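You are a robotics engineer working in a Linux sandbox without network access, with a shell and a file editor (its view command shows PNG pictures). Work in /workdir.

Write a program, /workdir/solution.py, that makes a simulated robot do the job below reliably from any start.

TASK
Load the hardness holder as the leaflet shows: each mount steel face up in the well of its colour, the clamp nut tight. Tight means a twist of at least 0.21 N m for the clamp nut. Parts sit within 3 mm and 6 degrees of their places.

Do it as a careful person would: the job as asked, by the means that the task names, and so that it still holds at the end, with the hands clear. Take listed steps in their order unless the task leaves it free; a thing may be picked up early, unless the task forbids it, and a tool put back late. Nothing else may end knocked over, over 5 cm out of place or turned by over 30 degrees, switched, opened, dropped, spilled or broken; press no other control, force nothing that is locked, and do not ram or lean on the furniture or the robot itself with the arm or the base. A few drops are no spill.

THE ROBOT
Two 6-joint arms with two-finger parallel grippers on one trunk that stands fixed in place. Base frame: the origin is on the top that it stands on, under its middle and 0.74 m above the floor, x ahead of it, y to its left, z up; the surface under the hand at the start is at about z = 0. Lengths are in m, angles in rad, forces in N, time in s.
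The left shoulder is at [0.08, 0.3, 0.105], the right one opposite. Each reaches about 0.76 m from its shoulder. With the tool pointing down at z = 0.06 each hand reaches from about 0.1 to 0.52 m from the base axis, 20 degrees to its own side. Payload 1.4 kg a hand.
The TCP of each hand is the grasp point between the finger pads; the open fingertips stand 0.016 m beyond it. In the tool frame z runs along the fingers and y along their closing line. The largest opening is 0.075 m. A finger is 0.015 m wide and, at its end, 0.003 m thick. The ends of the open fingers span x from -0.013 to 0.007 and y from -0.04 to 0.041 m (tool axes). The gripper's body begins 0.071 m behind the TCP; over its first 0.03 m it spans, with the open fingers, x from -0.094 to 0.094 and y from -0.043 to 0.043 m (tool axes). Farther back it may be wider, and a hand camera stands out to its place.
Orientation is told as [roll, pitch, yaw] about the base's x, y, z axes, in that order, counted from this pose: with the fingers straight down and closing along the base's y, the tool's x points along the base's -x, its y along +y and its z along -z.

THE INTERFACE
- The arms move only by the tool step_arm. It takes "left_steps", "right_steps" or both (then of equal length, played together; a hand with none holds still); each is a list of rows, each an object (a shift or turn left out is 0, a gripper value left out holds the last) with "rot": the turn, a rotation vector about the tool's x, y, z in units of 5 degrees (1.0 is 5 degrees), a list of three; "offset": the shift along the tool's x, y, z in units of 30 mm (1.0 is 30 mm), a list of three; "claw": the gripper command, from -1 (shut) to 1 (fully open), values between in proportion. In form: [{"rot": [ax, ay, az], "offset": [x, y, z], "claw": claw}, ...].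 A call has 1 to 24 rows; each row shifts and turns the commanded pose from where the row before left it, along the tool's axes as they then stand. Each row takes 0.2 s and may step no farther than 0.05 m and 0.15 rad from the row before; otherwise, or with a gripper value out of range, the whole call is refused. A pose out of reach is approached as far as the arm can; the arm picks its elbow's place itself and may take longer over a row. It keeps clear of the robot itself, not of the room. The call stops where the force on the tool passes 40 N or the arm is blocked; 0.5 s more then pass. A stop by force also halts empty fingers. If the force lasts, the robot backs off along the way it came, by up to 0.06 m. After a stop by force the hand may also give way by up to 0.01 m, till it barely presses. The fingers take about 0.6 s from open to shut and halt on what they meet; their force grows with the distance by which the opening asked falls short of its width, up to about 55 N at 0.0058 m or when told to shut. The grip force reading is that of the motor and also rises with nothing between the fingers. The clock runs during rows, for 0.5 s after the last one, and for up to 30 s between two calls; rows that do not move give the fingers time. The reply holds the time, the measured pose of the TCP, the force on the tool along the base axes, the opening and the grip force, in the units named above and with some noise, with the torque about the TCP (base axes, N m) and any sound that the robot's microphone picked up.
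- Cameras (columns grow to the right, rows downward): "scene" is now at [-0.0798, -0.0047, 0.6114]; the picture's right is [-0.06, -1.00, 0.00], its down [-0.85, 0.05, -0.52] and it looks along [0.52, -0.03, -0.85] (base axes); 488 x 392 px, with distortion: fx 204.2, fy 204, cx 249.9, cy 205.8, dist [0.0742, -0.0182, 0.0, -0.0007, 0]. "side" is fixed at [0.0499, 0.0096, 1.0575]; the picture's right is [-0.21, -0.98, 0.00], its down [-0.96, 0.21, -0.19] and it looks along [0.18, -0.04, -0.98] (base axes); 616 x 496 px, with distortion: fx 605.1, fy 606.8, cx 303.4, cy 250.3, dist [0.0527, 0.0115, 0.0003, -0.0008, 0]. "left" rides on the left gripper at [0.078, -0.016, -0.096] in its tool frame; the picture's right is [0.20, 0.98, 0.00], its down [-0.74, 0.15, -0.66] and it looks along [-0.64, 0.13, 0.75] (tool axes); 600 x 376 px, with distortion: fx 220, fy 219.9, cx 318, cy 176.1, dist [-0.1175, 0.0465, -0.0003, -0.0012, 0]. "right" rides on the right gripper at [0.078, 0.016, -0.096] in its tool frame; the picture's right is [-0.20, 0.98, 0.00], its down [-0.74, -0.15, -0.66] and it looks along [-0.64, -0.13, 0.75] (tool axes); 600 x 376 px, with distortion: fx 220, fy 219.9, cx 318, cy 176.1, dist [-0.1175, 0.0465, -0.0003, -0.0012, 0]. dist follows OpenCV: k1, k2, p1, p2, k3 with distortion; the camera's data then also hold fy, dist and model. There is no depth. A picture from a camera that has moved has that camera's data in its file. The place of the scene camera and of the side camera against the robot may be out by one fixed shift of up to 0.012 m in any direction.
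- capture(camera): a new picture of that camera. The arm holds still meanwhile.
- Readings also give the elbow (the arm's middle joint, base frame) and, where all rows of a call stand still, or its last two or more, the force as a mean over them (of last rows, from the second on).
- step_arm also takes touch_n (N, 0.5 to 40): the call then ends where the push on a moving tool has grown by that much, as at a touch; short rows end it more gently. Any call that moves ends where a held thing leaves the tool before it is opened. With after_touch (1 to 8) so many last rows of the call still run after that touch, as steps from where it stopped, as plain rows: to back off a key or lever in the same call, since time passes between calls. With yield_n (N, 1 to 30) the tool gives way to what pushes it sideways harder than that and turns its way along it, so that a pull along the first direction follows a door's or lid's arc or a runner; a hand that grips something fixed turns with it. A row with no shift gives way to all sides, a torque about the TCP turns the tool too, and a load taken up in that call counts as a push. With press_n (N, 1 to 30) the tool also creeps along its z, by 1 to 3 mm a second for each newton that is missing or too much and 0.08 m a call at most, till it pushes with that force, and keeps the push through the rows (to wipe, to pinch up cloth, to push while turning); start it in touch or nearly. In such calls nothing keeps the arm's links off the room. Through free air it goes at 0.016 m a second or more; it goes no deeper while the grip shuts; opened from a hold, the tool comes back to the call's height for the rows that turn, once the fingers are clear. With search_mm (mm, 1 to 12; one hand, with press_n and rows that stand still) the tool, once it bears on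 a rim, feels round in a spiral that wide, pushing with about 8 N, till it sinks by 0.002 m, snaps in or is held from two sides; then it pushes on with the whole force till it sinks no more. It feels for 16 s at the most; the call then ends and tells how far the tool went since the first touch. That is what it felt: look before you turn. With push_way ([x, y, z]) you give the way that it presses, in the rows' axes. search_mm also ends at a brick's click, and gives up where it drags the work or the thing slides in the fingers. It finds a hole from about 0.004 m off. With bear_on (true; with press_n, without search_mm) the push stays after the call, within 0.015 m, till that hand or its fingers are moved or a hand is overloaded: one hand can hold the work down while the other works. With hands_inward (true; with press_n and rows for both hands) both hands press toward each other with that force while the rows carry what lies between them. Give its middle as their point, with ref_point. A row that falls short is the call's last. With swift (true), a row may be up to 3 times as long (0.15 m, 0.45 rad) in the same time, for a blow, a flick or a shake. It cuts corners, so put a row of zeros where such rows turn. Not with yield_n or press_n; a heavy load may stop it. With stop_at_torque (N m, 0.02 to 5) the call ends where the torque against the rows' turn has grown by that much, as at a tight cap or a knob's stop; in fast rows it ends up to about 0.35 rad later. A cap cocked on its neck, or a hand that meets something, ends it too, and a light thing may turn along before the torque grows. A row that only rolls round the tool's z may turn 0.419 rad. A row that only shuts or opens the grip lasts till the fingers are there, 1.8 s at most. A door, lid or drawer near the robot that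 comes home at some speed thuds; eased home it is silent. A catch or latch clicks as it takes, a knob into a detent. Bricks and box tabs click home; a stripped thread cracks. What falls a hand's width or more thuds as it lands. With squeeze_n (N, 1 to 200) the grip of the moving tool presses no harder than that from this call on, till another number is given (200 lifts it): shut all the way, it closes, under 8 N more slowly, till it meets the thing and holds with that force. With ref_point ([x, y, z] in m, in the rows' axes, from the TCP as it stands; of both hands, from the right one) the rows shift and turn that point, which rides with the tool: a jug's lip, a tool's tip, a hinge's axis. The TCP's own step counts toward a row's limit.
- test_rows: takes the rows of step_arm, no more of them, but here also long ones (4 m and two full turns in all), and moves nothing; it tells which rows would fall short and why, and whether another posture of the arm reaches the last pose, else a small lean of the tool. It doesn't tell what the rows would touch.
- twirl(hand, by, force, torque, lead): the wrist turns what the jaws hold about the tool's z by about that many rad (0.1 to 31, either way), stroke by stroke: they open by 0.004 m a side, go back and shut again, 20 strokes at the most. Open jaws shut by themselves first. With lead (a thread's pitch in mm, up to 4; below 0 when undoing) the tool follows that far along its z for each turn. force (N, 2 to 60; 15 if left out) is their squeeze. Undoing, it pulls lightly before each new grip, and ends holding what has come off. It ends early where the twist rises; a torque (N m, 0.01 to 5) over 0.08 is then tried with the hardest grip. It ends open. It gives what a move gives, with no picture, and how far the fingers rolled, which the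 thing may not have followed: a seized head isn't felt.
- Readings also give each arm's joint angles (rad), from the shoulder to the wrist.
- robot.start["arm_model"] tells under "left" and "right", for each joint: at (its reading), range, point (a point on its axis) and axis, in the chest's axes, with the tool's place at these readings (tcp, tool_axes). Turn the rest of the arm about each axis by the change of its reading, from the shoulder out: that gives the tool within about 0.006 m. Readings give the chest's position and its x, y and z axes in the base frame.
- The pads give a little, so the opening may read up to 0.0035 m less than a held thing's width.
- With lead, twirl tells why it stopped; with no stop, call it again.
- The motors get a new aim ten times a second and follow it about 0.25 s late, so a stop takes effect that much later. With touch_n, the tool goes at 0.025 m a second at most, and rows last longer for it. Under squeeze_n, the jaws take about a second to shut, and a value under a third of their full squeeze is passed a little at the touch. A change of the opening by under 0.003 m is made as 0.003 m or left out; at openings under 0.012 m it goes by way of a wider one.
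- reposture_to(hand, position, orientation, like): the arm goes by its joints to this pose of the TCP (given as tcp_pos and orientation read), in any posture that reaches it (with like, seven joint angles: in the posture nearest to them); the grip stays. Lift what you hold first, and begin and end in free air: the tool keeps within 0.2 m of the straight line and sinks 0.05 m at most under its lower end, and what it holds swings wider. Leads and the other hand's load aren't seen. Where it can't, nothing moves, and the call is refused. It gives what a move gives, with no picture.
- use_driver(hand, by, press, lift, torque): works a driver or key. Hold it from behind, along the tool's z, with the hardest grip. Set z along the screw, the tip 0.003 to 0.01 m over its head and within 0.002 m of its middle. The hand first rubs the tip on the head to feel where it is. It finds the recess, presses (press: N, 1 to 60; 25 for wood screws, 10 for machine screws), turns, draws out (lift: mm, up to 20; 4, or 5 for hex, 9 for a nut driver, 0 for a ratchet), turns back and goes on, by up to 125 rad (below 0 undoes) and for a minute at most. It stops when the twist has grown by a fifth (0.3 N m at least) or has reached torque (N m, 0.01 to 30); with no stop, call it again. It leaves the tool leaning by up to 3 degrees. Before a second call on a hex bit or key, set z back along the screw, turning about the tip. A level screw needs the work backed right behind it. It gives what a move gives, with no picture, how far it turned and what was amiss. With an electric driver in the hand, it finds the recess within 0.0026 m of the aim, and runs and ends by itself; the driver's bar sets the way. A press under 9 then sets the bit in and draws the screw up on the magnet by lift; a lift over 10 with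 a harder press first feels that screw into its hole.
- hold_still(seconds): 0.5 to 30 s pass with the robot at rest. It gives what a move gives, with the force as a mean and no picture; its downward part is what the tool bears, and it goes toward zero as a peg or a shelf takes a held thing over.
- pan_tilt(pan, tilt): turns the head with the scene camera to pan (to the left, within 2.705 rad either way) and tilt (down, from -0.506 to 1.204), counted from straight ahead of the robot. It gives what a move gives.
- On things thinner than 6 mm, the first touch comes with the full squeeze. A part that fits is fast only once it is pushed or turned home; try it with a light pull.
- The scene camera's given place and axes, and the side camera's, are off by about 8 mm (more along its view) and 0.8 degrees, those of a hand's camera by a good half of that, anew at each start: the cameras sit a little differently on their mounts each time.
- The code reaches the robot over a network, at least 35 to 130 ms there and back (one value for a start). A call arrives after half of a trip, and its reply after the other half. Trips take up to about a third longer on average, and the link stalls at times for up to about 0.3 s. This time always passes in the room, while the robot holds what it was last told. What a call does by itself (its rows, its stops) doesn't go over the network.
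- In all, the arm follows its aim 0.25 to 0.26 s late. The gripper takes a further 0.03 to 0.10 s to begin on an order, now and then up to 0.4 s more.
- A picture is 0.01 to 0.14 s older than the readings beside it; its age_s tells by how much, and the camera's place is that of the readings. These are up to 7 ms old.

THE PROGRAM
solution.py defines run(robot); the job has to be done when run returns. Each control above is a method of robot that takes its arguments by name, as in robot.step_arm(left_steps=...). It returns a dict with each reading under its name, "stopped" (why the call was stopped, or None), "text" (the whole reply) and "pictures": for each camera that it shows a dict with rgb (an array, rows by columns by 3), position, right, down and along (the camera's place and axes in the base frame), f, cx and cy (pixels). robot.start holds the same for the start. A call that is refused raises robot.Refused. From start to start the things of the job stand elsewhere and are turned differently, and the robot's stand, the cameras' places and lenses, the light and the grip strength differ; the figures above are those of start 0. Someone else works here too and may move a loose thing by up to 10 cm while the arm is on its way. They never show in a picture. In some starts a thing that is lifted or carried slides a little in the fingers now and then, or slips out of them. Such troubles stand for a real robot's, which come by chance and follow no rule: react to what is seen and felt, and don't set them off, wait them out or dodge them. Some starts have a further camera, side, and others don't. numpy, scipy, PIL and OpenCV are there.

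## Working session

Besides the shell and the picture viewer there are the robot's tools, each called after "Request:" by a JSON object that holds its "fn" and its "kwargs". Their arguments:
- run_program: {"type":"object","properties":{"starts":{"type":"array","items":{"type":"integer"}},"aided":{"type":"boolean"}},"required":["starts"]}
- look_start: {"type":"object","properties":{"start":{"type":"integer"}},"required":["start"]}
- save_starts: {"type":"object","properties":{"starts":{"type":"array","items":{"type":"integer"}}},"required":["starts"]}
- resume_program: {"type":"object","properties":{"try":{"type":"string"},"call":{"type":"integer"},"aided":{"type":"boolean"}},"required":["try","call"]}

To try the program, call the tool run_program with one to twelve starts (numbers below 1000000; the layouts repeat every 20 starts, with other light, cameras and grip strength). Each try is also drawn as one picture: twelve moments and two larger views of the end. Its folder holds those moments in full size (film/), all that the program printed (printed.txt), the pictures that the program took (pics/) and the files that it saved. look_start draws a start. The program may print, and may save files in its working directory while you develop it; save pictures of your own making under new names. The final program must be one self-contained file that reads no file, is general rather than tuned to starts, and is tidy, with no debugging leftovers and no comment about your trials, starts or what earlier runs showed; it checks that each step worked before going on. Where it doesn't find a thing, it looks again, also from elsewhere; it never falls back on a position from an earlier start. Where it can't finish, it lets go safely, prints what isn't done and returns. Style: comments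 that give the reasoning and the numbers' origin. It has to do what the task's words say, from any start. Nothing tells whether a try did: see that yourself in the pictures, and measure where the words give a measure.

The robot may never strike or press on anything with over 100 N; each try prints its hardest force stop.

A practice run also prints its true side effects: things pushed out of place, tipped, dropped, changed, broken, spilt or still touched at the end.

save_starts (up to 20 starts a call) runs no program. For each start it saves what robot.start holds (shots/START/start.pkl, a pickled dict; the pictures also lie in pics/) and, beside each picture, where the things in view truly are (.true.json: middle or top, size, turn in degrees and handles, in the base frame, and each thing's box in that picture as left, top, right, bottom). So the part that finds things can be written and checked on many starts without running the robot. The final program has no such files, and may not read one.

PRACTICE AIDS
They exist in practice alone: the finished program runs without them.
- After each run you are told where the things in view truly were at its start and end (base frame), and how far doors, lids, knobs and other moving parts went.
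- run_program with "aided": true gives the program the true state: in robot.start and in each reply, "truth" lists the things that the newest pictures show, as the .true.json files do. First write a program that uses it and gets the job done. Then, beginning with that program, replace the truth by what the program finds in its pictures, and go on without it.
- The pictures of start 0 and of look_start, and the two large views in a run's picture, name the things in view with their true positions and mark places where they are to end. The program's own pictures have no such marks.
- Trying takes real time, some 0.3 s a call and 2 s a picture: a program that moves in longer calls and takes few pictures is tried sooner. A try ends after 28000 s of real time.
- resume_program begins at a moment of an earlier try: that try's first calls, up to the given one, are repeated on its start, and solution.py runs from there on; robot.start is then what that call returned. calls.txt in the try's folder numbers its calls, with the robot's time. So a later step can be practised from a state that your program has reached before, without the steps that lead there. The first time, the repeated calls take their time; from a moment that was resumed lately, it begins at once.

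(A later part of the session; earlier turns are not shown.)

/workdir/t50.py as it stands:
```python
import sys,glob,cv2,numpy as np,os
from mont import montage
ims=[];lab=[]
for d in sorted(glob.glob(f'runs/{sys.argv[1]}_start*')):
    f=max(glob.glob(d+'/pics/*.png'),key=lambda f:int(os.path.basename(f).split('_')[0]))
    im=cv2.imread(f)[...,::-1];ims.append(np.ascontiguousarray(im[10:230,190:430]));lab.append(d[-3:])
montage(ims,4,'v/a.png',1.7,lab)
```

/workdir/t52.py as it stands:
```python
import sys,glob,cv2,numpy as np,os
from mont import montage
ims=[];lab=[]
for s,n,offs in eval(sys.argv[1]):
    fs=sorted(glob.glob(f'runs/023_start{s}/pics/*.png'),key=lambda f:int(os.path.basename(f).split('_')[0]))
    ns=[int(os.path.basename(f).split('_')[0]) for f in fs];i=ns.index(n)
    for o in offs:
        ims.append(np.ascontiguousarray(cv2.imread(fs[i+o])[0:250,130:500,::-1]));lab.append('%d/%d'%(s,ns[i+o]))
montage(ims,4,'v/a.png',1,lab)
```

Request:
{"fn": "run_program", "kwargs": {"starts": [223,224,228,229,230,231,232,235,238,239,242,247]}}

```text
start 223: the program ran to its end; ended at 1054 s after 644 calls; force stops 0; side effects: none; picture: runs/027_start223/film.png
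truly, at the start (base frame, m): polished mount middle [0.404, 0.165, 0.02], turned 8.0 degrees; polished mount middle [0.23, -0.245, 0.02], turned -23.0 degrees; polished mount middle [0.402, -0.021, 0.02], turned -56.0 degrees; polished mount middle [0.202, -0.369, 0.02], turned 158.0 degrees; polished mount middle [0.294, 0.255, 0.015], turned -3.0 degrees; polished mount middle [0.287, 0.178, 0.02], turned 168.0 degrees; guide pin middle [0.244, 0.013, 0.027], turned -118.0 degrees; guide pin middle [0.289, 0.023, 0.027], turned -88.0 degrees; window cover middle [0.355, -0.305, 0.02], turned -90.0 degrees; clamp washer middle [0.23, 0.165, 0.02], turned -90.0 degrees; clamp nut middle [0.344, 0.175, 0.018], turned 87.0 degrees; blue t-shirt middle [0.312, 0.372, 0.044], its own corners (two of the hem, then the upper outer ends) [[0.32, 0.278, 0.003], [0.294, 0.382, 0.002], [0.441, 0.291, 0.012], [0.253, 0.303, 0.001]], the middle of its top edge [0.344, 0.482, 0.005], 12% lying open; hardness holder leaflet middle [0.579, -0.16, 0.133], turned -92.0 degrees; grey kit board middle [0.315, -0.1, 0.011], turned -90.0 degrees; holder base middle [0.28, -0.1, 0.045], turned -90.0 degrees; yellow duster middle [0.267, -0.589, 0.018], its own corners [[0.304, -0.517, 0.001], [0.345, -0.631, 0.001], [0.293, -0.664, 0.016], [0.185, -0.599, 0.001]], 23% lying open
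truly, at the end (base frame, m): polished mount middle [0.28, -0.154, 0.032], turned -88.0 degrees; polished mount middle [0.327, -0.127, 0.032], turned -89.0 degrees; polished mount middle [0.327, -0.073, 0.032], turned -91.0 degrees; polished mount middle [0.28, -0.046, 0.032], turned -90.0 degrees; polished mount middle [0.233, -0.073, 0.032], turned -90.0 degrees; polished mount middle [0.233, -0.127, 0.032], turned -90.0 degrees; guide pin middle [0.214, -0.1, 0.039], turned -118.0 degrees; guide pin middle [0.346, -0.1, 0.039], turned -118.0 degrees; window cover middle [0.281, -0.1, 0.052], turned -90.0 degrees; clamp washer middle [0.28, -0.101, 0.064], turned -74.0 degrees; clamp nut middle [0.28, -0.1, 0.074], turned -43.0 degrees; blue t-shirt middle [0.312, 0.372, 0.044], its own corners (two of the hem, then the upper outer ends) [[0.32, 0.278, 0.003], [0.294, 0.382, 0.002], [0.441, 0.291, 0.012], [0.253, 0.303, 0.001]], the middle of its top edge [0.344, 0.482, 0.005], 12% lying open; yellow duster middle [0.267, -0.589, 0.018], its own corners [[0.304, -0.517, 0.001], [0.345, -0.631, 0.001], [0.293, -0.664, 0.016], [0.185, -0.599, 0.001]], 23% lying open; hardness holder leaflet middle [0.579, -0.16, 0.133], turned -92.0 degrees; holder base middle [0.28, -0.1, 0.045], turned -90.0 degrees; grey kit board middle [0.315, -0.1, 0.011], turned -90.0 degrees
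The holder is loaded and tight.

start 224: the program ran to its end; ended at 950 s after 592 calls; force stops 0; side effects: none; picture: runs/027_start224/film.png
truly, at the start (base frame, m): polished mount middle [0.382, 0.266, 0.02], turned -40.0 degrees; polished mount middle [0.202, -0.274, 0.02], turned 180.0 degrees; polished mount middle [0.394, 0.125, 0.02], turned -171.0 degrees; polished mount middle [0.155, -0.235, 0.01], turned 110.0 degrees; polished mount middle [0.299, 0.121, 0.02], turned 36.0 degrees; polished mount middle [0.143, 0.286, 0.01], turned -87.0 degrees; guide pin middle [0.404, -0.088, 0.027], turned -81.0 degrees; guide pin middle [0.405, 0.216, 0.027], turned 178.0 degrees; window cover middle [0.355, -0.205, 0.02], turned -90.0 degrees; clamp washer middle [0.23, 0.265, 0.02], turned -90.0 degrees; clamp nut middle [0.28, 0.286, 0.018], turned 76.0 degrees; blue t-shirt middle [0.312, 0.472, 0.044], its own corners (two of the hem, then the upper outer ends) [[0.32, 0.378, 0.003], [0.294, 0.482, 0.002], [0.441, 0.391, 0.012], [0.253, 0.403, 0.001]], the middle of its top edge [0.344, 0.582, 0.005], 12% lying open; yellow duster middle [0.267, -0.489, 0.018], its own corners [[0.304, -0.417, 0.001], [0.345, -0.531, 0.001], [0.293, -0.564, 0.016], [0.185, -0.499, 0.001]], 23% lying open; hardness holder leaflet middle [0.572, 0.034, 0.133], turned -95.0 degrees; grey kit board middle [0.315, 0.0, 0.011], turned -90.0 degrees; holder base middle [0.28, 0.0, 0.045], turned -90.0 degrees
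truly, at the end (base frame, m): polished mount middle [0.28, -0.053, 0.032], turned -89.0 degrees; polished mount middle [0.327, -0.027, 0.032], turned -90.0 degrees; polished mount middle [0.327, 0.027, 0.032], turned -91.0 degrees; polished mount middle [0.28, 0.055, 0.032], turned -90.0 degrees; polished mount middle [0.233, 0.028, 0.032], turned -88.0 degrees; polished mount middle [0.233, -0.026, 0.032], turned -89.0 degrees; guide pin middle [0.346, 0.0, 0.039], turned -66.0 degrees; guide pin middle [0.214, 0.0, 0.039], turned 178.0 degrees; window cover middle [0.279, 0.0, 0.052], turned -90.0 degrees; clamp washer middle [0.28, 0.001, 0.064], turned 150.0 degrees; clamp nut middle [0.28, 0.0, 0.074], turned 11.0 degrees; blue t-shirt middle [0.304, 0.467, 0.038], its own corners (two of the hem, then the upper outer ends) [[0.321, 0.377, 0.002], [0.294, 0.482, 0.002], [0.443, 0.393, 0.012], [0.254, 0.403, 0.001]], the middle of its top edge [0.344, 0.582, 0.004], 13% lying open; yellow duster middle [0.267, -0.489, 0.018], its own corners [[0.304, -0.417, 0.001], [0.345, -0.531, 0.001], [0.293, -0.564, 0.016], [0.185, -0.499, 0.001]], 23% lying open
The holder is loaded and tight.

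start 228: the program ran to its end; ended at 980 s after 629 calls; force stops 0; side effects: none; picture: runs/027_start228/film.png
truly, at the start (base frame, m): polished mount middle [0.246, 0.246, 0.014], turned -148.0 degrees; polished mount middle [0.244, -0.257, 0.02], turned 156.0 degrees; polished mount middle [0.339, 0.218, 0.02], turned 165.0 degrees; polished mount middle [0.23, -0.363, 0.02], turned 83.0 degrees; polished mount middle [0.166, 0.197, 0.01], turned -4.0 degrees; polished mount middle [0.294, 0.046, 0.02], turned 88.0 degrees; guide pin middle [0.297, 0.242, 0.017], turned -86.0 degrees; guide pin middle [0.173, -0.11, 0.017], turned 100.0 degrees; window cover middle [0.355, -0.305, 0.02], turned -90.0 degrees; clamp washer middle [0.23, 0.165, 0.02], turned -90.0 degrees; clamp nut middle [0.335, 0.145, 0.018], turned 51.0 degrees; blue t-shirt middle [0.312, 0.372, 0.044], its own corners (two of the hem, then the upper outer ends) [[0.32, 0.278, 0.003], [0.294, 0.382, 0.002], [0.441, 0.291, 0.012], [0.253, 0.303, 0.001]], the middle of its top edge [0.344, 0.482, 0.005], 12% lying open; grey kit board middle [0.315, -0.1, 0.011], turned -90.0 degrees; holder base middle [0.28, -0.1, 0.045], turned -90.0 degrees; hardness holder leaflet middle [0.596, -0.05, 0.133], turned -90.0 degrees; yellow duster middle [0.267, -0.589, 0.018], its own corners [[0.304, -0.517, 0.001], [0.345, -0.631, 0.001], [0.293, -0.664, 0.016], [0.185, -0.599, 0.001]], 23% lying open
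truly, at the end (base frame, m): polished mount middle [0.28, -0.154, 0.032], turned -92.0 degrees; polished mount middle [0.326, -0.127, 0.032], turned -90.0 degrees; polished mount middle [0.327, -0.073, 0.032], turned -90.0 degrees; polished mount middle [0.28, -0.046, 0.032], turned -92.0 degrees; polished mount middle [0.233, -0.073, 0.032], turned -89.0 degrees; polished mount middle [0.233, -0.127, 0.032], turned -91.0 degrees; guide pin middle [0.214, -0.1, 0.039], turned -155.0 degrees; guide pin middle [0.346, -0.1, 0.039], turned -125.0 degrees; window cover middle [0.28, -0.101, 0.052], turned -90.0 degrees; clamp washer middle [0.28, -0.1, 0.064], turned -105.0 degrees; clamp nut middle [0.28, -0.1, 0.074], turned -146.0 degrees; blue t-shirt middle [0.312, 0.372, 0.043], its own corners (two of the hem, then the upper outer ends) [[0.32, 0.278, 0.003], [0.294, 0.382, 0.002], [0.442, 0.292, 0.012], [0.253, 0.303, 0.001]], the middle of its top edge [0.344, 0.482, 0.005], 12% lying open; yellow duster middle [0.267, -0.589, 0.018], its own corners [[0.304, -0.517, 0.001], [0.345, -0.631, 0.001], [0.293, -0.664, 0.016], [0.185, -0.599, 0.001]], 23% lying open; holder base middle [0.28, -0.1, 0.045], turned -90.0 degrees; grey kit board middle [0.315, -0.1, 0.011], turned -90.0 degrees
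The holder is loaded and tight.

start 229: the program ran to its end; ended at 931 s after 586 calls; force stops 0; side effects: none; picture: runs/027_start229/film.png
truly, at the start (base frame, m): polished mount middle [0.412, 0.13, 0.02], turned 4.0 degrees; polished mount middle [0.206, -0.294, 0.02], turned 162.0 degrees; polished mount middle [0.316, 0.315, 0.02], turned 81.0 degrees; polished mount middle [0.146, -0.069, 0.01], turned 34.0 degrees; polished mount middle [0.134, 0.079, 0.01], turned -100.0 degrees; polished mount middle [0.268, 0.311, 0.02], turned 91.0 degrees; guide pin middle [0.171, 0.0, 0.017], turned -140.0 degrees; guide pin middle [0.421, 0.039, 0.027], turned 170.0 degrees; window cover middle [0.345, -0.287, 0.02], turned 96.0 degrees; clamp washer middle [0.23, 0.265, 0.02], turned -90.0 degrees; clamp nut middle [0.408, 0.273, 0.018], turned -52.0 degrees; blue t-shirt middle [0.312, 0.472, 0.044], its own corners (two of the hem, then the upper outer ends) [[0.32, 0.378, 0.003], [0.294, 0.482, 0.002], [0.441, 0.391, 0.012], [0.253, 0.403, 0.001]], the middle of its top edge [0.344, 0.582, 0.005], 12% lying open; yellow duster middle [0.267, -0.489, 0.018], its own corners [[0.304, -0.417, 0.001], [0.345, -0.531, 0.001], [0.293, -0.564, 0.016], [0.185, -0.499, 0.001]], 23% lying open; grey kit board middle [0.315, 0.0, 0.011], turned -90.0 degrees; hardness holder leaflet middle [0.586, 0.021, 0.133], turned -93.0 degrees; holder base middle [0.28, 0.0, 0.045], turned -90.0 degrees
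truly, at the end (base frame, m): polished mount middle [0.28, -0.053, 0.032], turned -91.0 degrees; polished mount middle [0.327, -0.027, 0.032], turned -91.0 degrees; polished mount middle [0.327, 0.027, 0.032], turned -89.0 degrees; polished mount middle [0.28, 0.054, 0.032], turned -89.0 degrees; polished mount middle [0.233, 0.027, 0.032], turned -90.0 degrees; polished mount middle [0.233, -0.026, 0.032], turned -88.0 degrees; guide pin middle [0.346, 0.0, 0.039], turned -167.0 degrees; guide pin middle [0.214, 0.0, 0.039], turned -68.0 degrees; window cover middle [0.279, 0.0, 0.052], turned -90.0 degrees; clamp washer middle [0.28, 0.001, 0.064], turned 135.0 degrees; clamp nut middle [0.28, 0.0, 0.074], turned 150.0 degrees; blue t-shirt middle [0.312, 0.472, 0.044], its own corners (two of the hem, then the upper outer ends) [[0.32, 0.378, 0.003], [0.294, 0.482, 0.002], [0.441, 0.391, 0.012], [0.253, 0.403, 0.001]], the middle of its top edge [0.344, 0.582, 0.005], 12% lying open; yellow duster middle [0.267, -0.489, 0.018], its own corners [[0.304, -0.417, 0.001], [0.345, -0.531, 0.001], [0.293, -0.564, 0.016], [0.185, -0.499, 0.001]], 23% lying open
The holder is loaded and tight.

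start 230: the program ran to its end; ended at 969 s after 593 calls; force stops 0; side effects: none; picture: runs/027_start230/film.png
truly, at the start (base frame, m): polished mount middle [0.395, 0.242, 0.02], turned 58.0 degrees; polished mount middle [0.21, -0.186, 0.02], turned -86.0 degrees; polished mount middle [0.338, 0.149, 0.02], turned 159.0 degrees; polished mount middle [0.414, -0.094, 0.02], turned -124.0 degrees; polished mount middle [0.133, 0.12, 0.01], turned -50.0 degrees; polished mount middle [0.212, 0.346, 0.01], turned -10.0 degrees; guide pin middle [0.179, 0.026, 0.017], turned 153.0 degrees; guide pin middle [0.326, 0.23, 0.027], turned 149.0 degrees; window cover middle [0.349, -0.222, 0.02], turned -177.0 degrees; clamp washer middle [0.23, 0.265, 0.02], turned -90.0 degrees; clamp nut middle [0.201, 0.146, 0.018], turned 5.0 degrees; blue t-shirt middle [0.312, 0.472, 0.044], its own corners (two of the hem, then the upper outer ends) [[0.32, 0.378, 0.003], [0.294, 0.482, 0.002], [0.441, 0.391, 0.012], [0.253, 0.403, 0.001]], the middle of its top edge [0.344, 0.582, 0.005], 12% lying open; yellow duster middle [0.267, -0.489, 0.018], its own corners [[0.304, -0.417, 0.001], [0.345, -0.531, 0.001], [0.293, -0.564, 0.016], [0.185, -0.499, 0.001]], 23% lying open; grey kit board middle [0.315, 0.0, 0.011], turned -90.0 degrees; hardness holder leaflet middle [0.564, 0.012, 0.133], turned -86.0 degrees; holder base middle [0.28, 0.0, 0.045], turned -90.0 degrees
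truly, at the end (base frame, m): polished mount middle [0.28, -0.053, 0.032], turned -90.0 degrees; polished mount middle [0.326, -0.027, 0.032], turned -91.0 degrees; polished mount middle [0.327, 0.027, 0.032], turned -89.0 degrees; polished mount middle [0.28, 0.054, 0.032], turned -90.0 degrees; polished mount middle [0.234, 0.028, 0.032], turned -90.0 degrees; polished mount middle [0.234, -0.027, 0.032], turned -90.0 degrees; guide pin middle [0.346, 0.001, 0.039], turned 107.0 degrees; guide pin middle [0.214, 0.001, 0.039], turned 74.0 degrees; window cover middle [0.279, 0.001, 0.052], turned -90.0 degrees; clamp washer middle [0.281, 0.001, 0.064], turned 59.0 degrees; clamp nut middle [0.28, 0.0, 0.074], turned 145.0 degrees; blue t-shirt middle [0.312, 0.472, 0.044], its own corners (two of the hem, then the upper outer ends) [[0.32, 0.378, 0.003], [0.294, 0.482, 0.002], [0.441, 0.391, 0.012], [0.253, 0.403, 0.001]], the middle of its top edge [0.344, 0.582, 0.005], 12% lying open; yellow duster middle [0.267, -0.489, 0.018], its own corners [[0.304, -0.417, 0.001], [0.345, -0.531, 0.001], [0.293, -0.564, 0.016], [0.185, -0.499, 0.001]], 23% lying open
The holder is loaded and tight.

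start 231: the program ran to its end; ended at 944 s after 602 calls; force stops 0; side effects: none; picture: runs/027_start231/film.png
truly, at the start (base frame, m): polished mount middle [0.429, 0.3, 0.02], turned -126.0 degrees; polished mount middle [0.407, 0.15, 0.02], turned 99.0 degrees; polished mount middle [0.366, 0.409, 0.015], turned -173.0 degrees; polished mount middle [0.178, -0.246, 0.015], turned -9.0 degrees; polished mount middle [0.422, 0.092, 0.02], turned -14.0 degrees; polished mount middle [0.227, 0.389, 0.016], turned 151.0 degrees; guide pin middle [0.416, -0.027, 0.027], turned 178.0 degrees; guide pin middle [0.327, 0.207, 0.027], turned -169.0 degrees; window cover middle [0.355, -0.199, 0.02], turned 178.0 degrees; clamp washer middle [0.23, 0.315, 0.02], turned -90.0 degrees; clamp nut middle [0.159, 0.08, 0.008], turned 135.0 degrees; yellow duster middle [0.267, -0.439, 0.018], its own corners [[0.304, -0.367, 0.001], [0.345, -0.481, 0.001], [0.293, -0.514, 0.016], [0.185, -0.449, 0.001]], 23% lying open; blue t-shirt middle [0.312, 0.522, 0.044], its own corners (two of the hem, then the upper outer ends) [[0.32, 0.428, 0.003], [0.294, 0.532, 0.002], [0.441, 0.441, 0.012], [0.253, 0.453, 0.001]], the middle of its top edge [0.344, 0.632, 0.005], 12% lying open; grey kit board middle [0.315, 0.05, 0.011], turned -90.0 degrees; holder base middle [0.28, 0.05, 0.045], turned -90.0 degrees; hardness holder leaflet middle [0.596, 0.045, 0.133], turned -91.0 degrees
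truly, at the end (base frame, m): polished mount middle [0.28, -0.004, 0.032], turned -90.0 degrees; polished mount middle [0.327, 0.023, 0.032], turned -91.0 degrees; polished mount middle [0.327, 0.077, 0.032], turned -91.0 degrees; polished mount middle [0.279, 0.104, 0.032], turned -89.0 degrees; polished mount middle [0.233, 0.077, 0.032], turned -89.0 degrees; polished mount middle [0.233, 0.023, 0.032], turned -91.0 degrees; guide pin middle [0.214, 0.05, 0.039], turned -151.0 degrees; guide pin middle [0.346, 0.05, 0.039], turned -169.0 degrees; window cover middle [0.279, 0.05, 0.052], turned -90.0 degrees; clamp washer middle [0.28, 0.051, 0.064], turned -9.0 degrees; clamp nut middle [0.28, 0.05, 0.074], turned 68.0 degrees; blue t-shirt middle [0.312, 0.522, 0.043], its own corners (two of the hem, then the upper outer ends) [[0.32, 0.428, 0.003], [0.294, 0.532, 0.002], [0.442, 0.442, 0.012], [0.253, 0.453, 0.001]], the middle of its top edge [0.344, 0.632, 0.005], 12% lying open; yellow duster middle [0.267, -0.439, 0.018], its own corners [[0.304, -0.367, 0.001], [0.345, -0.481, 0.001], [0.293, -0.514, 0.016], [0.185, -0.449, 0.001]], 23% lying open; holder base middle [0.28, 0.05, 0.045], turned -90.0 degrees; grey kit board middle [0.315, 0.05, 0.011], turned -90.0 degrees
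The holder is loaded and tight.

start 232: the program ran to its end; ended at 1086 s after 821 calls; force stops 0; side effects: none; picture: runs/027_start232/film.png
truly, at the start (base frame, m): polished mount middle [0.36, 0.083, 0.02], turned -102.0 degrees; polished mount middle [0.16, -0.18, 0.02], turned -13.0 degrees; polished mount middle [0.251, 0.201, 0.02], turned 162.0 degrees; polished mount middle [0.196, -0.281, 0.02], turned 172.0 degrees; polished mount middle [0.264, 0.339, 0.016], turned 152.0 degrees; polished mount middle [0.162, 0.324, 0.02], turned -57.0 degrees; guide pin middle [0.291, 0.281, 0.027], turned 31.0 degrees; guide pin middle [0.354, 0.023, 0.027], turned 140.0 degrees; window cover middle [0.305, -0.205, 0.02], turned -90.0 degrees; clamp washer middle [0.18, 0.265, 0.02], turned -90.0 degrees; clamp nut middle [0.131, 0.146, 0.013], turned 37.0 degrees; blue t-shirt middle [0.262, 0.472, 0.044], its own corners (two of the hem, then the upper outer ends) [[0.27, 0.378, 0.003], [0.244, 0.482, 0.002], [0.391, 0.391, 0.012], [0.203, 0.403, 0.001]], the middle of its top edge [0.294, 0.582, 0.005], 12% lying open; hardness holder leaflet middle [0.545, -0.047, 0.133], turned -88.0 degrees; yellow duster middle [0.217, -0.489, 0.018], its own corners [[0.254, -0.417, 0.001], [0.295, -0.531, 0.001], [0.243, -0.564, 0.016], [0.135, -0.499, 0.001]], 23% lying open; grey kit board middle [0.265, 0.0, 0.011], turned -90.0 degrees; holder base middle [0.23, 0.0, 0.045], turned -90.0 degrees
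truly, at the end (base frame, m): polished mount middle [0.23, -0.054, 0.032], turned -90.0 degrees; polished mount middle [0.277, -0.027, 0.032], turned -90.0 degrees; polished mount middle [0.277, 0.027, 0.032], turned -90.0 degrees; polished mount middle [0.23, 0.054, 0.032], turned -90.0 degrees; polished mount middle [0.183, 0.027, 0.032], turned -91.0 degrees; polished mount middle [0.183, -0.027, 0.032], turned -89.0 degrees; guide pin middle [0.164, 0.0, 0.039], turned 32.0 degrees; guide pin middle [0.296, 0.0, 0.039], turned 124.0 degrees; window cover middle [0.231, 0.0, 0.052], turned -90.0 degrees; clamp washer middle [0.231, 0.0, 0.064], turned 179.0 degrees; clamp nut middle [0.23, 0.0, 0.074], turned -38.0 degrees; blue t-shirt middle [0.263, 0.472, 0.043], its own corners (two of the hem, then the upper outer ends) [[0.27, 0.378, 0.003], [0.244, 0.482, 0.002], [0.392, 0.392, 0.012], [0.203, 0.403, 0.001]], the middle of its top edge [0.294, 0.582, 0.005], 12% lying open; yellow duster middle [0.217, -0.489, 0.018], its own corners [[0.254, -0.417, 0.001], [0.295, -0.531, 0.001], [0.243, -0.564, 0.016], [0.135, -0.499, 0.001]], 23% lying open
The holder is loaded and tight.

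start 235: the program ran to its end; ended at 1029 s after 644 calls; force stops 0; side effects: none; picture: runs/027_start235/film.png
truly, at the start (base frame, m): polished mount middle [0.395, 0.18, 0.02], turned -176.0 degrees; polished mount middle [0.416, 0.008, 0.02], turned 161.0 degrees; polished mount middle [0.133, 0.069, 0.01], turned 180.0 degrees; polished mount middle [0.137, -0.068, 0.01], turned -139.0 degrees; polished mount middle [0.194, 0.345, 0.01], turned -151.0 degrees; polished mount middle [0.299, 0.296, 0.02], turned -51.0 degrees; guide pin middle [0.33, 0.338, 0.017], turned 148.0 degrees; guide pin middle [0.398, 0.243, 0.027], turned -157.0 degrees; window cover middle [0.333, -0.282, 0.02], turned -22.0 degrees; clamp washer middle [0.23, 0.265, 0.02], turned -90.0 degrees; clamp nut middle [0.165, -0.012, 0.008], turned -96.0 degrees; blue t-shirt middle [0.312, 0.472, 0.044], its own corners (two of the hem, then the upper outer ends) [[0.32, 0.378, 0.003], [0.294, 0.482, 0.002], [0.441, 0.391, 0.012], [0.253, 0.403, 0.001]], the middle of its top edge [0.344, 0.582, 0.005], 12% lying open; yellow duster middle [0.267, -0.489, 0.018], its own corners [[0.304, -0.417, 0.001], [0.345, -0.531, 0.001], [0.293, -0.564, 0.016], [0.185, -0.499, 0.001]], 23% lying open; hardness holder leaflet middle [0.589, -0.06, 0.133], turned -91.0 degrees; grey kit board middle [0.315, 0.0, 0.011], turned -90.0 degrees; holder base middle [0.28, 0.0, 0.045], turned -90.0 degrees
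truly, at the end (base frame, m): polished mount middle [0.28, -0.053, 0.032], turned -91.0 degrees; polished mount middle [0.327, -0.027, 0.032], turned -90.0 degrees; polished mount middle [0.327, 0.027, 0.032], turned -90.0 degrees; polished mount middle [0.28, 0.055, 0.032], turned -89.0 degrees; polished mount middle [0.233, 0.027, 0.032], turned -89.0 degrees; polished mount middle [0.233, -0.026, 0.032], turned -89.0 degrees; guide pin middle [0.214, 0.0, 0.039], turned -153.0 degrees; guide pin middle [0.346, 0.0, 0.039], turned 113.0 degrees; window cover middle [0.28, 0.0, 0.052], turned 90.0 degrees; clamp washer middle [0.281, 0.001, 0.064], turned 91.0 degrees; clamp nut middle [0.28, 0.0, 0.074], turned -177.0 degrees; blue t-shirt middle [0.312, 0.472, 0.044], its own corners (two of the hem, then the upper outer ends) [[0.32, 0.378, 0.003], [0.294, 0.482, 0.002], [0.441, 0.391, 0.012], [0.253, 0.403, 0.001]], the middle of its top edge [0.344, 0.582, 0.005], 12% lying open; yellow duster middle [0.267, -0.489, 0.018], its own corners [[0.304, -0.417, 0.001], [0.345, -0.531, 0.001], [0.293, -0.564, 0.016], [0.185, -0.499, 0.001]], 23% lying open
The holder is loaded and tight.

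start 238: the program ran to its end; ended at 897 s after 572 calls; force stops 0; side effects: none; picture: runs/027_start238/film.png
truly, at the start (base frame, m): polished mount middle [0.351, 0.201, 0.02], turned 96.0 degrees; polished mount middle [0.227, -0.389, 0.02], turned 37.0 degrees; polished mount middle [0.414, -0.047, 0.02], turned 138.0 degrees; polished mount middle [0.244, -0.331, 0.02], turned -72.0 degrees; polished mount middle [0.32, 0.112, 0.02], turned 162.0 degrees; polished mount middle [0.404, 0.075, 0.02], turned -89.0 degrees; guide pin middle [0.204, 0.253, 0.017], turned 120.0 degrees; guide pin middle [0.286, 0.201, 0.027], turned 6.0 degrees; window cover middle [0.355, -0.305, 0.02], turned -90.0 degrees; clamp washer middle [0.23, 0.165, 0.02], turned -90.0 degrees; clamp nut middle [0.277, 0.034, 0.018], turned -98.0 degrees; blue t-shirt middle [0.312, 0.372, 0.044], its own corners (two of the hem, then the upper outer ends) [[0.32, 0.278, 0.003], [0.294, 0.382, 0.002], [0.441, 0.291, 0.012], [0.253, 0.303, 0.001]], the middle of its top edge [0.344, 0.482, 0.005], 12% lying open; grey kit board middle [0.315, -0.1, 0.011], turned -90.0 degrees; holder base middle [0.28, -0.1, 0.045], turned -90.0 degrees; hardness holder leaflet middle [0.562, -0.098, 0.133], turned -89.0 degrees; yellow duster middle [0.267, -0.589, 0.018], its own corners [[0.304, -0.517, 0.001], [0.345, -0.631, 0.001], [0.293, -0.664, 0.016], [0.185, -0.599, 0.001]], 23% lying open
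truly, at the end (base frame, m): polished mount middle [0.281, -0.154, 0.032], turned -90.0 degrees; polished mount middle [0.327, -0.127, 0.032], turned -89.0 degrees; polished mount middle [0.327, -0.074, 0.032], turned -89.0 degrees; polished mount middle [0.28, -0.046, 0.032], turned -90.0 degrees; polished mount middle [0.233, -0.074, 0.032], turned -91.0 degrees; polished mount middle [0.233, -0.127, 0.032], turned -90.0 degrees; guide pin middle [0.214, -0.1, 0.039], turned 0.0 degrees; guide pin middle [0.346, -0.1, 0.039], turned -55.0 degrees; window cover middle [0.28, -0.1, 0.052], turned -90.0 degrees; clamp washer middle [0.28, -0.1, 0.064], turned 104.0 degrees; clamp nut middle [0.28, -0.1, 0.074], turned 101.0 degrees; blue t-shirt middle [0.312, 0.372, 0.044], its own corners (two of the hem, then the upper outer ends) [[0.32, 0.278, 0.003], [0.294, 0.382, 0.002], [0.441, 0.291, 0.012], [0.253, 0.303, 0.001]], the middle of its top edge [0.344, 0.482, 0.005], 12% lying open; yellow duster middle [0.267, -0.589, 0.018], its own corners [[0.304, -0.517, 0.001], [0.345, -0.631, 0.001], [0.293, -0.664, 0.016], [0.185, -0.599, 0.001]], 23% lying open; holder base middle [0.28, -0.1, 0.045], turned -90.0 degrees; grey kit board middle [0.315, -0.1, 0.011], turned -90.0 degrees; hardness holder leaflet middle [0.562, -0.098, 0.133], turned -89.0 degrees
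The holder is loaded and tight.

start 239: the program ran to its end; ended at 912 s after 574 calls; force stops 0; side effects: none; picture: runs/027_start239/film.png
truly, at the start (base frame, m): polished mount middle [0.379, 0.18, 0.02], turned 0.0 degrees; polished mount middle [0.155, 0.004, 0.01], turned -148.0 degrees; polished mount middle [0.295, 0.193, 0.02], turned 43.0 degrees; polished mount middle [0.207, -0.273, 0.02], turned 54.0 degrees; polished mount middle [0.375, 0.13, 0.02], turned -171.0 degrees; polished mount middle [0.311, 0.071, 0.02], turned 169.0 degrees; guide pin middle [0.181, 0.239, 0.017], turned -37.0 degrees; guide pin middle [0.35, 0.222, 0.027], turned -176.0 degrees; window cover middle [0.355, -0.305, 0.02], turned -90.0 degrees; clamp washer middle [0.23, 0.165, 0.02], turned -90.0 degrees; clamp nut middle [0.39, 0.019, 0.018], turned -83.0 degrees; blue t-shirt middle [0.312, 0.372, 0.044], its own corners (two of the hem, then the upper outer ends) [[0.32, 0.278, 0.003], [0.294, 0.382, 0.002], [0.441, 0.291, 0.012], [0.253, 0.303, 0.001]], the middle of its top edge [0.344, 0.482, 0.005], 12% lying open; grey kit board middle [0.315, -0.1, 0.011], turned -90.0 degrees; hardness holder leaflet middle [0.556, -0.101, 0.133], turned -90.0 degrees; holder base middle [0.28, -0.1, 0.045], turned -90.0 degrees; yellow duster middle [0.267, -0.589, 0.018], its own corners [[0.304, -0.517, 0.001], [0.345, -0.631, 0.001], [0.293, -0.664, 0.016], [0.185, -0.599, 0.001]], 23% lying open
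truly, at the end (base frame, m): polished mount middle [0.28, -0.154, 0.032], turned -89.0 degrees; polished mount middle [0.327, -0.127, 0.032], turned -91.0 degrees; polished mount middle [0.327, -0.073, 0.032], turned -88.0 degrees; polished mount middle [0.28, -0.046, 0.032], turned -90.0 degrees; polished mount middle [0.233, -0.073, 0.032], turned -90.0 degrees; polished mount middle [0.233, -0.127, 0.032], turned -90.0 degrees; guide pin middle [0.346, -0.1, 0.039], turned 114.0 degrees; guide pin middle [0.214, -0.1, 0.039], turned 109.0 degrees; window cover middle [0.28, -0.101, 0.052], turned -90.0 degrees; clamp washer middle [0.28, -0.101, 0.064], turned 75.0 degrees; clamp nut middle [0.28, -0.1, 0.074], turned -97.0 degrees; blue t-shirt middle [0.312, 0.372, 0.044], its own corners (two of the hem, then the upper outer ends) [[0.32, 0.278, 0.003], [0.294, 0.382, 0.002], [0.441, 0.291, 0.012], [0.253, 0.303, 0.001]], the middle of its top edge [0.344, 0.482, 0.005], 12% lying open; yellow duster middle [0.267, -0.589, 0.018], its own corners [[0.304, -0.517, 0.001], [0.345, -0.631, 0.001], [0.293, -0.664, 0.016], [0.185, -0.599, 0.001]], 23% lying open; holder base middle [0.28, -0.1, 0.045], turned -90.0 degrees; grey kit board middle [0.315, -0.1, 0.011], turned -90.0 degrees; hardness holder leaflet middle [0.556, -0.101, 0.133], turned -90.0 degrees
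The holder is loaded and tight.

start 242: the program ran to its end; ended at 1025 s after 618 calls; force stops 0; side effects: none; picture: runs/027_start242/film.png
truly, at the start (base frame, m): polished mount middle [0.401, -0.037, 0.02], turned 89.0 degrees; polished mount middle [0.235, -0.229, 0.02], turned -86.0 degrees; polished mount middle [0.162, 0.213, 0.015], turned -86.0 degrees; polished mount middle [0.246, -0.379, 0.02], turned -100.0 degrees; polished mount middle [0.408, -0.177, 0.02], turned 153.0 degrees; polished mount middle [0.214, 0.053, 0.02], turned 70.0 degrees; guide pin middle [0.231, 0.114, 0.027], turned 30.0 degrees; guide pin middle [0.306, 0.243, 0.017], turned 84.0 degrees; window cover middle [0.355, -0.305, 0.02], turned -90.0 degrees; clamp washer middle [0.23, 0.165, 0.02], turned -90.0 degrees; clamp nut middle [0.421, 0.125, 0.018], turned -168.0 degrees; blue t-shirt middle [0.312, 0.372, 0.044], its own corners (two of the hem, then the upper outer ends) [[0.32, 0.278, 0.003], [0.294, 0.382, 0.002], [0.441, 0.291, 0.012], [0.253, 0.303, 0.001]], the middle of its top edge [0.344, 0.482, 0.005], 12% lying open; hardness holder leaflet middle [0.573, -0.144, 0.133], turned -86.0 degrees; grey kit board middle [0.315, -0.1, 0.011], turned -90.0 degrees; holder base middle [0.28, -0.1, 0.045], turned -90.0 degrees; yellow duster middle [0.267, -0.589, 0.018], its own corners [[0.304, -0.517, 0.001], [0.345, -0.631, 0.001], [0.293, -0.664, 0.016], [0.185, -0.599, 0.001]], 23% lying open
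truly, at the end (base frame, m): polished mount middle [0.28, -0.154, 0.032], turned -90.0 degrees; polished mount middle [0.327, -0.127, 0.032], turned -90.0 degrees; polished mount middle [0.326, -0.073, 0.032], turned -90.0 degrees; polished mount middle [0.28, -0.046, 0.032], turned -90.0 degrees; polished mount middle [0.233, -0.073, 0.032], turned -90.0 degrees; polished mount middle [0.233, -0.127, 0.032], turned -89.0 degrees; guide pin middle [0.346, -0.1, 0.039], turned -149.0 degrees; guide pin middle [0.214, -0.1, 0.039], turned -80.0 degrees; window cover middle [0.28, -0.1, 0.052], turned -90.0 degrees; clamp washer middle [0.28, -0.101, 0.064], turned -135.0 degrees; clamp nut middle [0.28, -0.1, 0.074], turned 176.0 degrees; blue t-shirt middle [0.312, 0.372, 0.043], its own corners (two of the hem, then the upper outer ends) [[0.32, 0.278, 0.003], [0.294, 0.382, 0.002], [0.441, 0.291, 0.012], [0.253, 0.303, 0.001]], the middle of its top edge [0.344, 0.482, 0.005], 12% lying open; yellow duster middle [0.267, -0.589, 0.018], its own corners [[0.304, -0.517, 0.001], [0.345, -0.631, 0.001], [0.293, -0.664, 0.016], [0.185, -0.599, 0.001]], 23% lying open; holder base middle [0.28, -0.1, 0.045], turned -90.0 degrees; grey kit board middle [0.315, -0.1, 0.011], turned -90.0 degrees; hardness holder leaflet middle [0.573, -0.144, 0.133], turned -86.0 degrees
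The holder is loaded and tight.

start 247: the program ran to its end; ended at 882 s after 549 calls; force stops 0; side effects: none; picture: runs/027_start247/film.png
truly, at the start (base frame, m): polished mount middle [0.367, 0.191, 0.02], turned -41.0 degrees; polished mount middle [0.213, -0.229, 0.02], turned -28.0 degrees; polished mount middle [0.293, 0.243, 0.015], turned 32.0 degrees; polished mount middle [0.193, -0.342, 0.02], turned -13.0 degrees; polished mount middle [0.159, 0.207, 0.01], turned -62.0 degrees; polished mount middle [0.404, -0.16, 0.02], turned 155.0 degrees; guide pin middle [0.304, 0.096, 0.027], turned 117.0 degrees; guide pin middle [0.23, 0.063, 0.027], turned -117.0 degrees; window cover middle [0.348, -0.323, 0.02], turned -84.0 degrees; clamp washer middle [0.23, 0.165, 0.02], turned -90.0 degrees; clamp nut middle [0.161, -0.021, 0.008], turned -72.0 degrees; blue t-shirt middle [0.312, 0.372, 0.044], its own corners (two of the hem, then the upper outer ends) [[0.32, 0.278, 0.003], [0.294, 0.382, 0.002], [0.441, 0.291, 0.012], [0.253, 0.303, 0.001]], the middle of its top edge [0.344, 0.482, 0.005], 12% lying open; grey kit board middle [0.315, -0.1, 0.011], turned -90.0 degrees; holder base middle [0.28, -0.1, 0.045], turned -90.0 degrees; hardness holder leaflet middle [0.582, -0.058, 0.133], turned -92.0 degrees; yellow duster middle [0.267, -0.589, 0.018], its own corners [[0.304, -0.517, 0.001], [0.345, -0.631, 0.001], [0.293, -0.664, 0.016], [0.185, -0.599, 0.001]], 23% lying open
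truly, at the end (base frame, m): polished mount middle [0.28, -0.154, 0.032], turned -88.0 degrees; polished mount middle [0.327, -0.127, 0.032], turned -89.0 degrees; polished mount middle [0.327, -0.073, 0.032], turned -90.0 degrees; polished mount middle [0.28, -0.046, 0.032], turned -88.0 degrees; polished mount middle [0.233, -0.073, 0.032], turned -90.0 degrees; polished mount middle [0.233, -0.127, 0.032], turned -89.0 degrees; guide pin middle [0.346, -0.1, 0.039], turned 120.0 degrees; guide pin middle [0.214, -0.1, 0.039], turned -117.0 degrees; window cover middle [0.28, -0.099, 0.052], turned -89.0 degrees; clamp washer middle [0.28, -0.1, 0.064], turned -104.0 degrees; clamp nut middle [0.28, -0.1, 0.074], turned 124.0 degrees; blue t-shirt middle [0.312, 0.372, 0.044], its own corners (two of the hem, then the upper outer ends) [[0.32, 0.278, 0.003], [0.294, 0.382, 0.002], [0.441, 0.291, 0.012], [0.253, 0.303, 0.001]], the middle of its top edge [0.344, 0.482, 0.005], 12% lying open; yellow duster middle [0.267, -0.589, 0.018], its own corners [[0.304, -0.517, 0.001], [0.345, -0.631, 0.001], [0.293, -0.664, 0.016], [0.185, -0.599, 0.001]], 23% lying open; holder base middle [0.28, -0.1, 0.045], turned -90.0 degrees; grey kit board middle [0.315, -0.1, 0.011], turned -90.0 degrees
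The holder is loaded and tight.
```

```bash
cd /workdir && export OMP_NUM_THREADS=1 OPENBLAS_NUM_THREADS=1 && md5sum solution.py && python3 t50.py 027 && python3 t51.py 027 | cut -c1-200
```

```text
dbbd2317dcfedaf2547c9658c48b7f58  solution.py
223 held->wide: [(98, 29, 1), (197, 29, 1)] shut: []
224 held->wide: [] shut: []
228 held->wide: [(147, 29, 4), (362, 11, 1)] shut: []
229 held->wide: [] shut: []
230 held->wide: [] shut: []
231 held->wide: [] shut: []
232 held->wide: [] shut: []
235 held->wide: [] shut: []
238 held->wide: [] shut: []
239 held->wide: [] shut: []
242 held->wide: [(83, 29, 1)] shut: []
247 held->wide: [] shut: []
```

View /workdir/v/a.png

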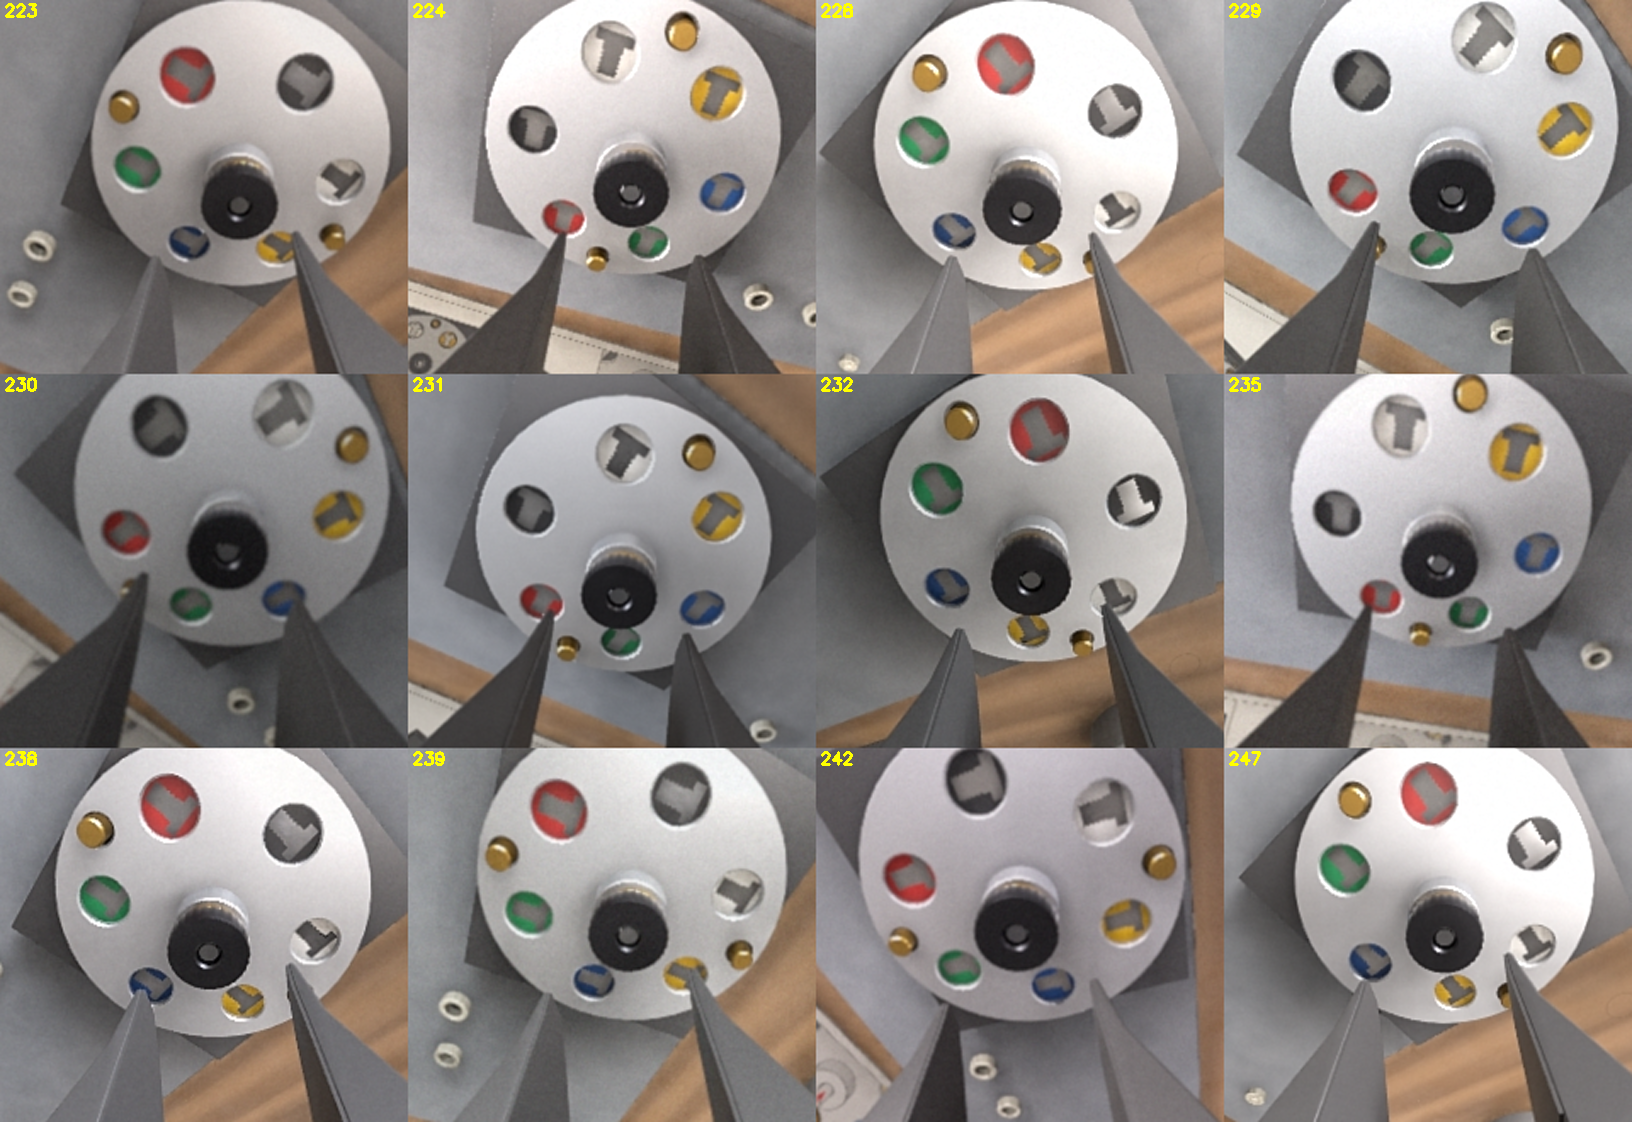

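```bash
cd /workdir && export OMP_NUM_THREADS=1 OPENBLAS_NUM_THREADS=1 && sed -i 's#runs/023_start#runs/027_start#' t52.py && python3 t52.py '[(223,98,(0,1)),(223,197,(0,1)),(228,147,(0,1)),(228,362,(0,1)),(242,83,(0,1))]' && mv v/a.png v/b.png && python3 t51.py 027 232 | grep -E '^232' | cut -c1-900
```

```text
232 75x6 75x2 75x2 44x3 29x9 37 75 44 75x2 44x3 28x7 37 75 44x3 30x7 37 75 44x3 28x9 38 44x4 29x4 45x5 29x7 38 45x3 29x4 44x4 29x9 38 75x3 32x3 11x13 19 32x3 11x9 19 75x3 51x4 33x9 43 75 43x3 29x9 37 75 49x2 49x3 33x7 42 50x14
232 held->wide: [] shut: []
```

View /workdir/v/b.png

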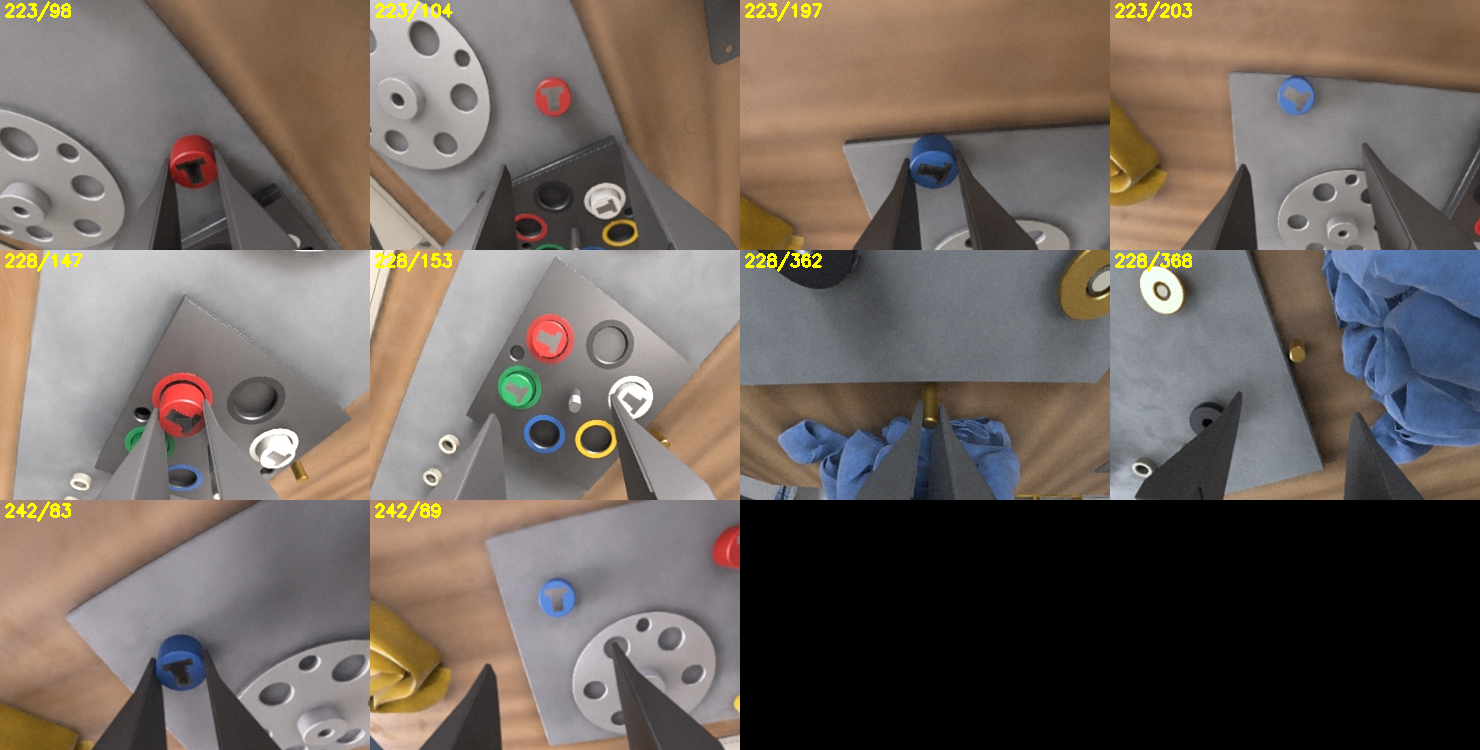

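```bash
cd /workdir && for s in 232 247; do awk '{print $4}' runs/027_start$s/calls.txt | sort | uniq -c | tr '\n' ' '; echo; done; cmp solution.py runs/027_start232/solution.py && echo "same file as last run"; grep -nE "^(import|from) " solution.py | tr '\n' ';'; grep -nE "open\(|truth|pickle|#D" solution.py | wc -l
```

```text
    198 capture      10 reposture_to     470 step_arm      82 test_rows 
    195 capture       6 reposture_to     339 step_arm       9 test_rows 
same file as last run
13:import contextlib;14:import copy;15:import functools;16:import itertools;18:import cv2;19:import numpy as np;20:from scipy.spatial.transform import Rotation;0
```

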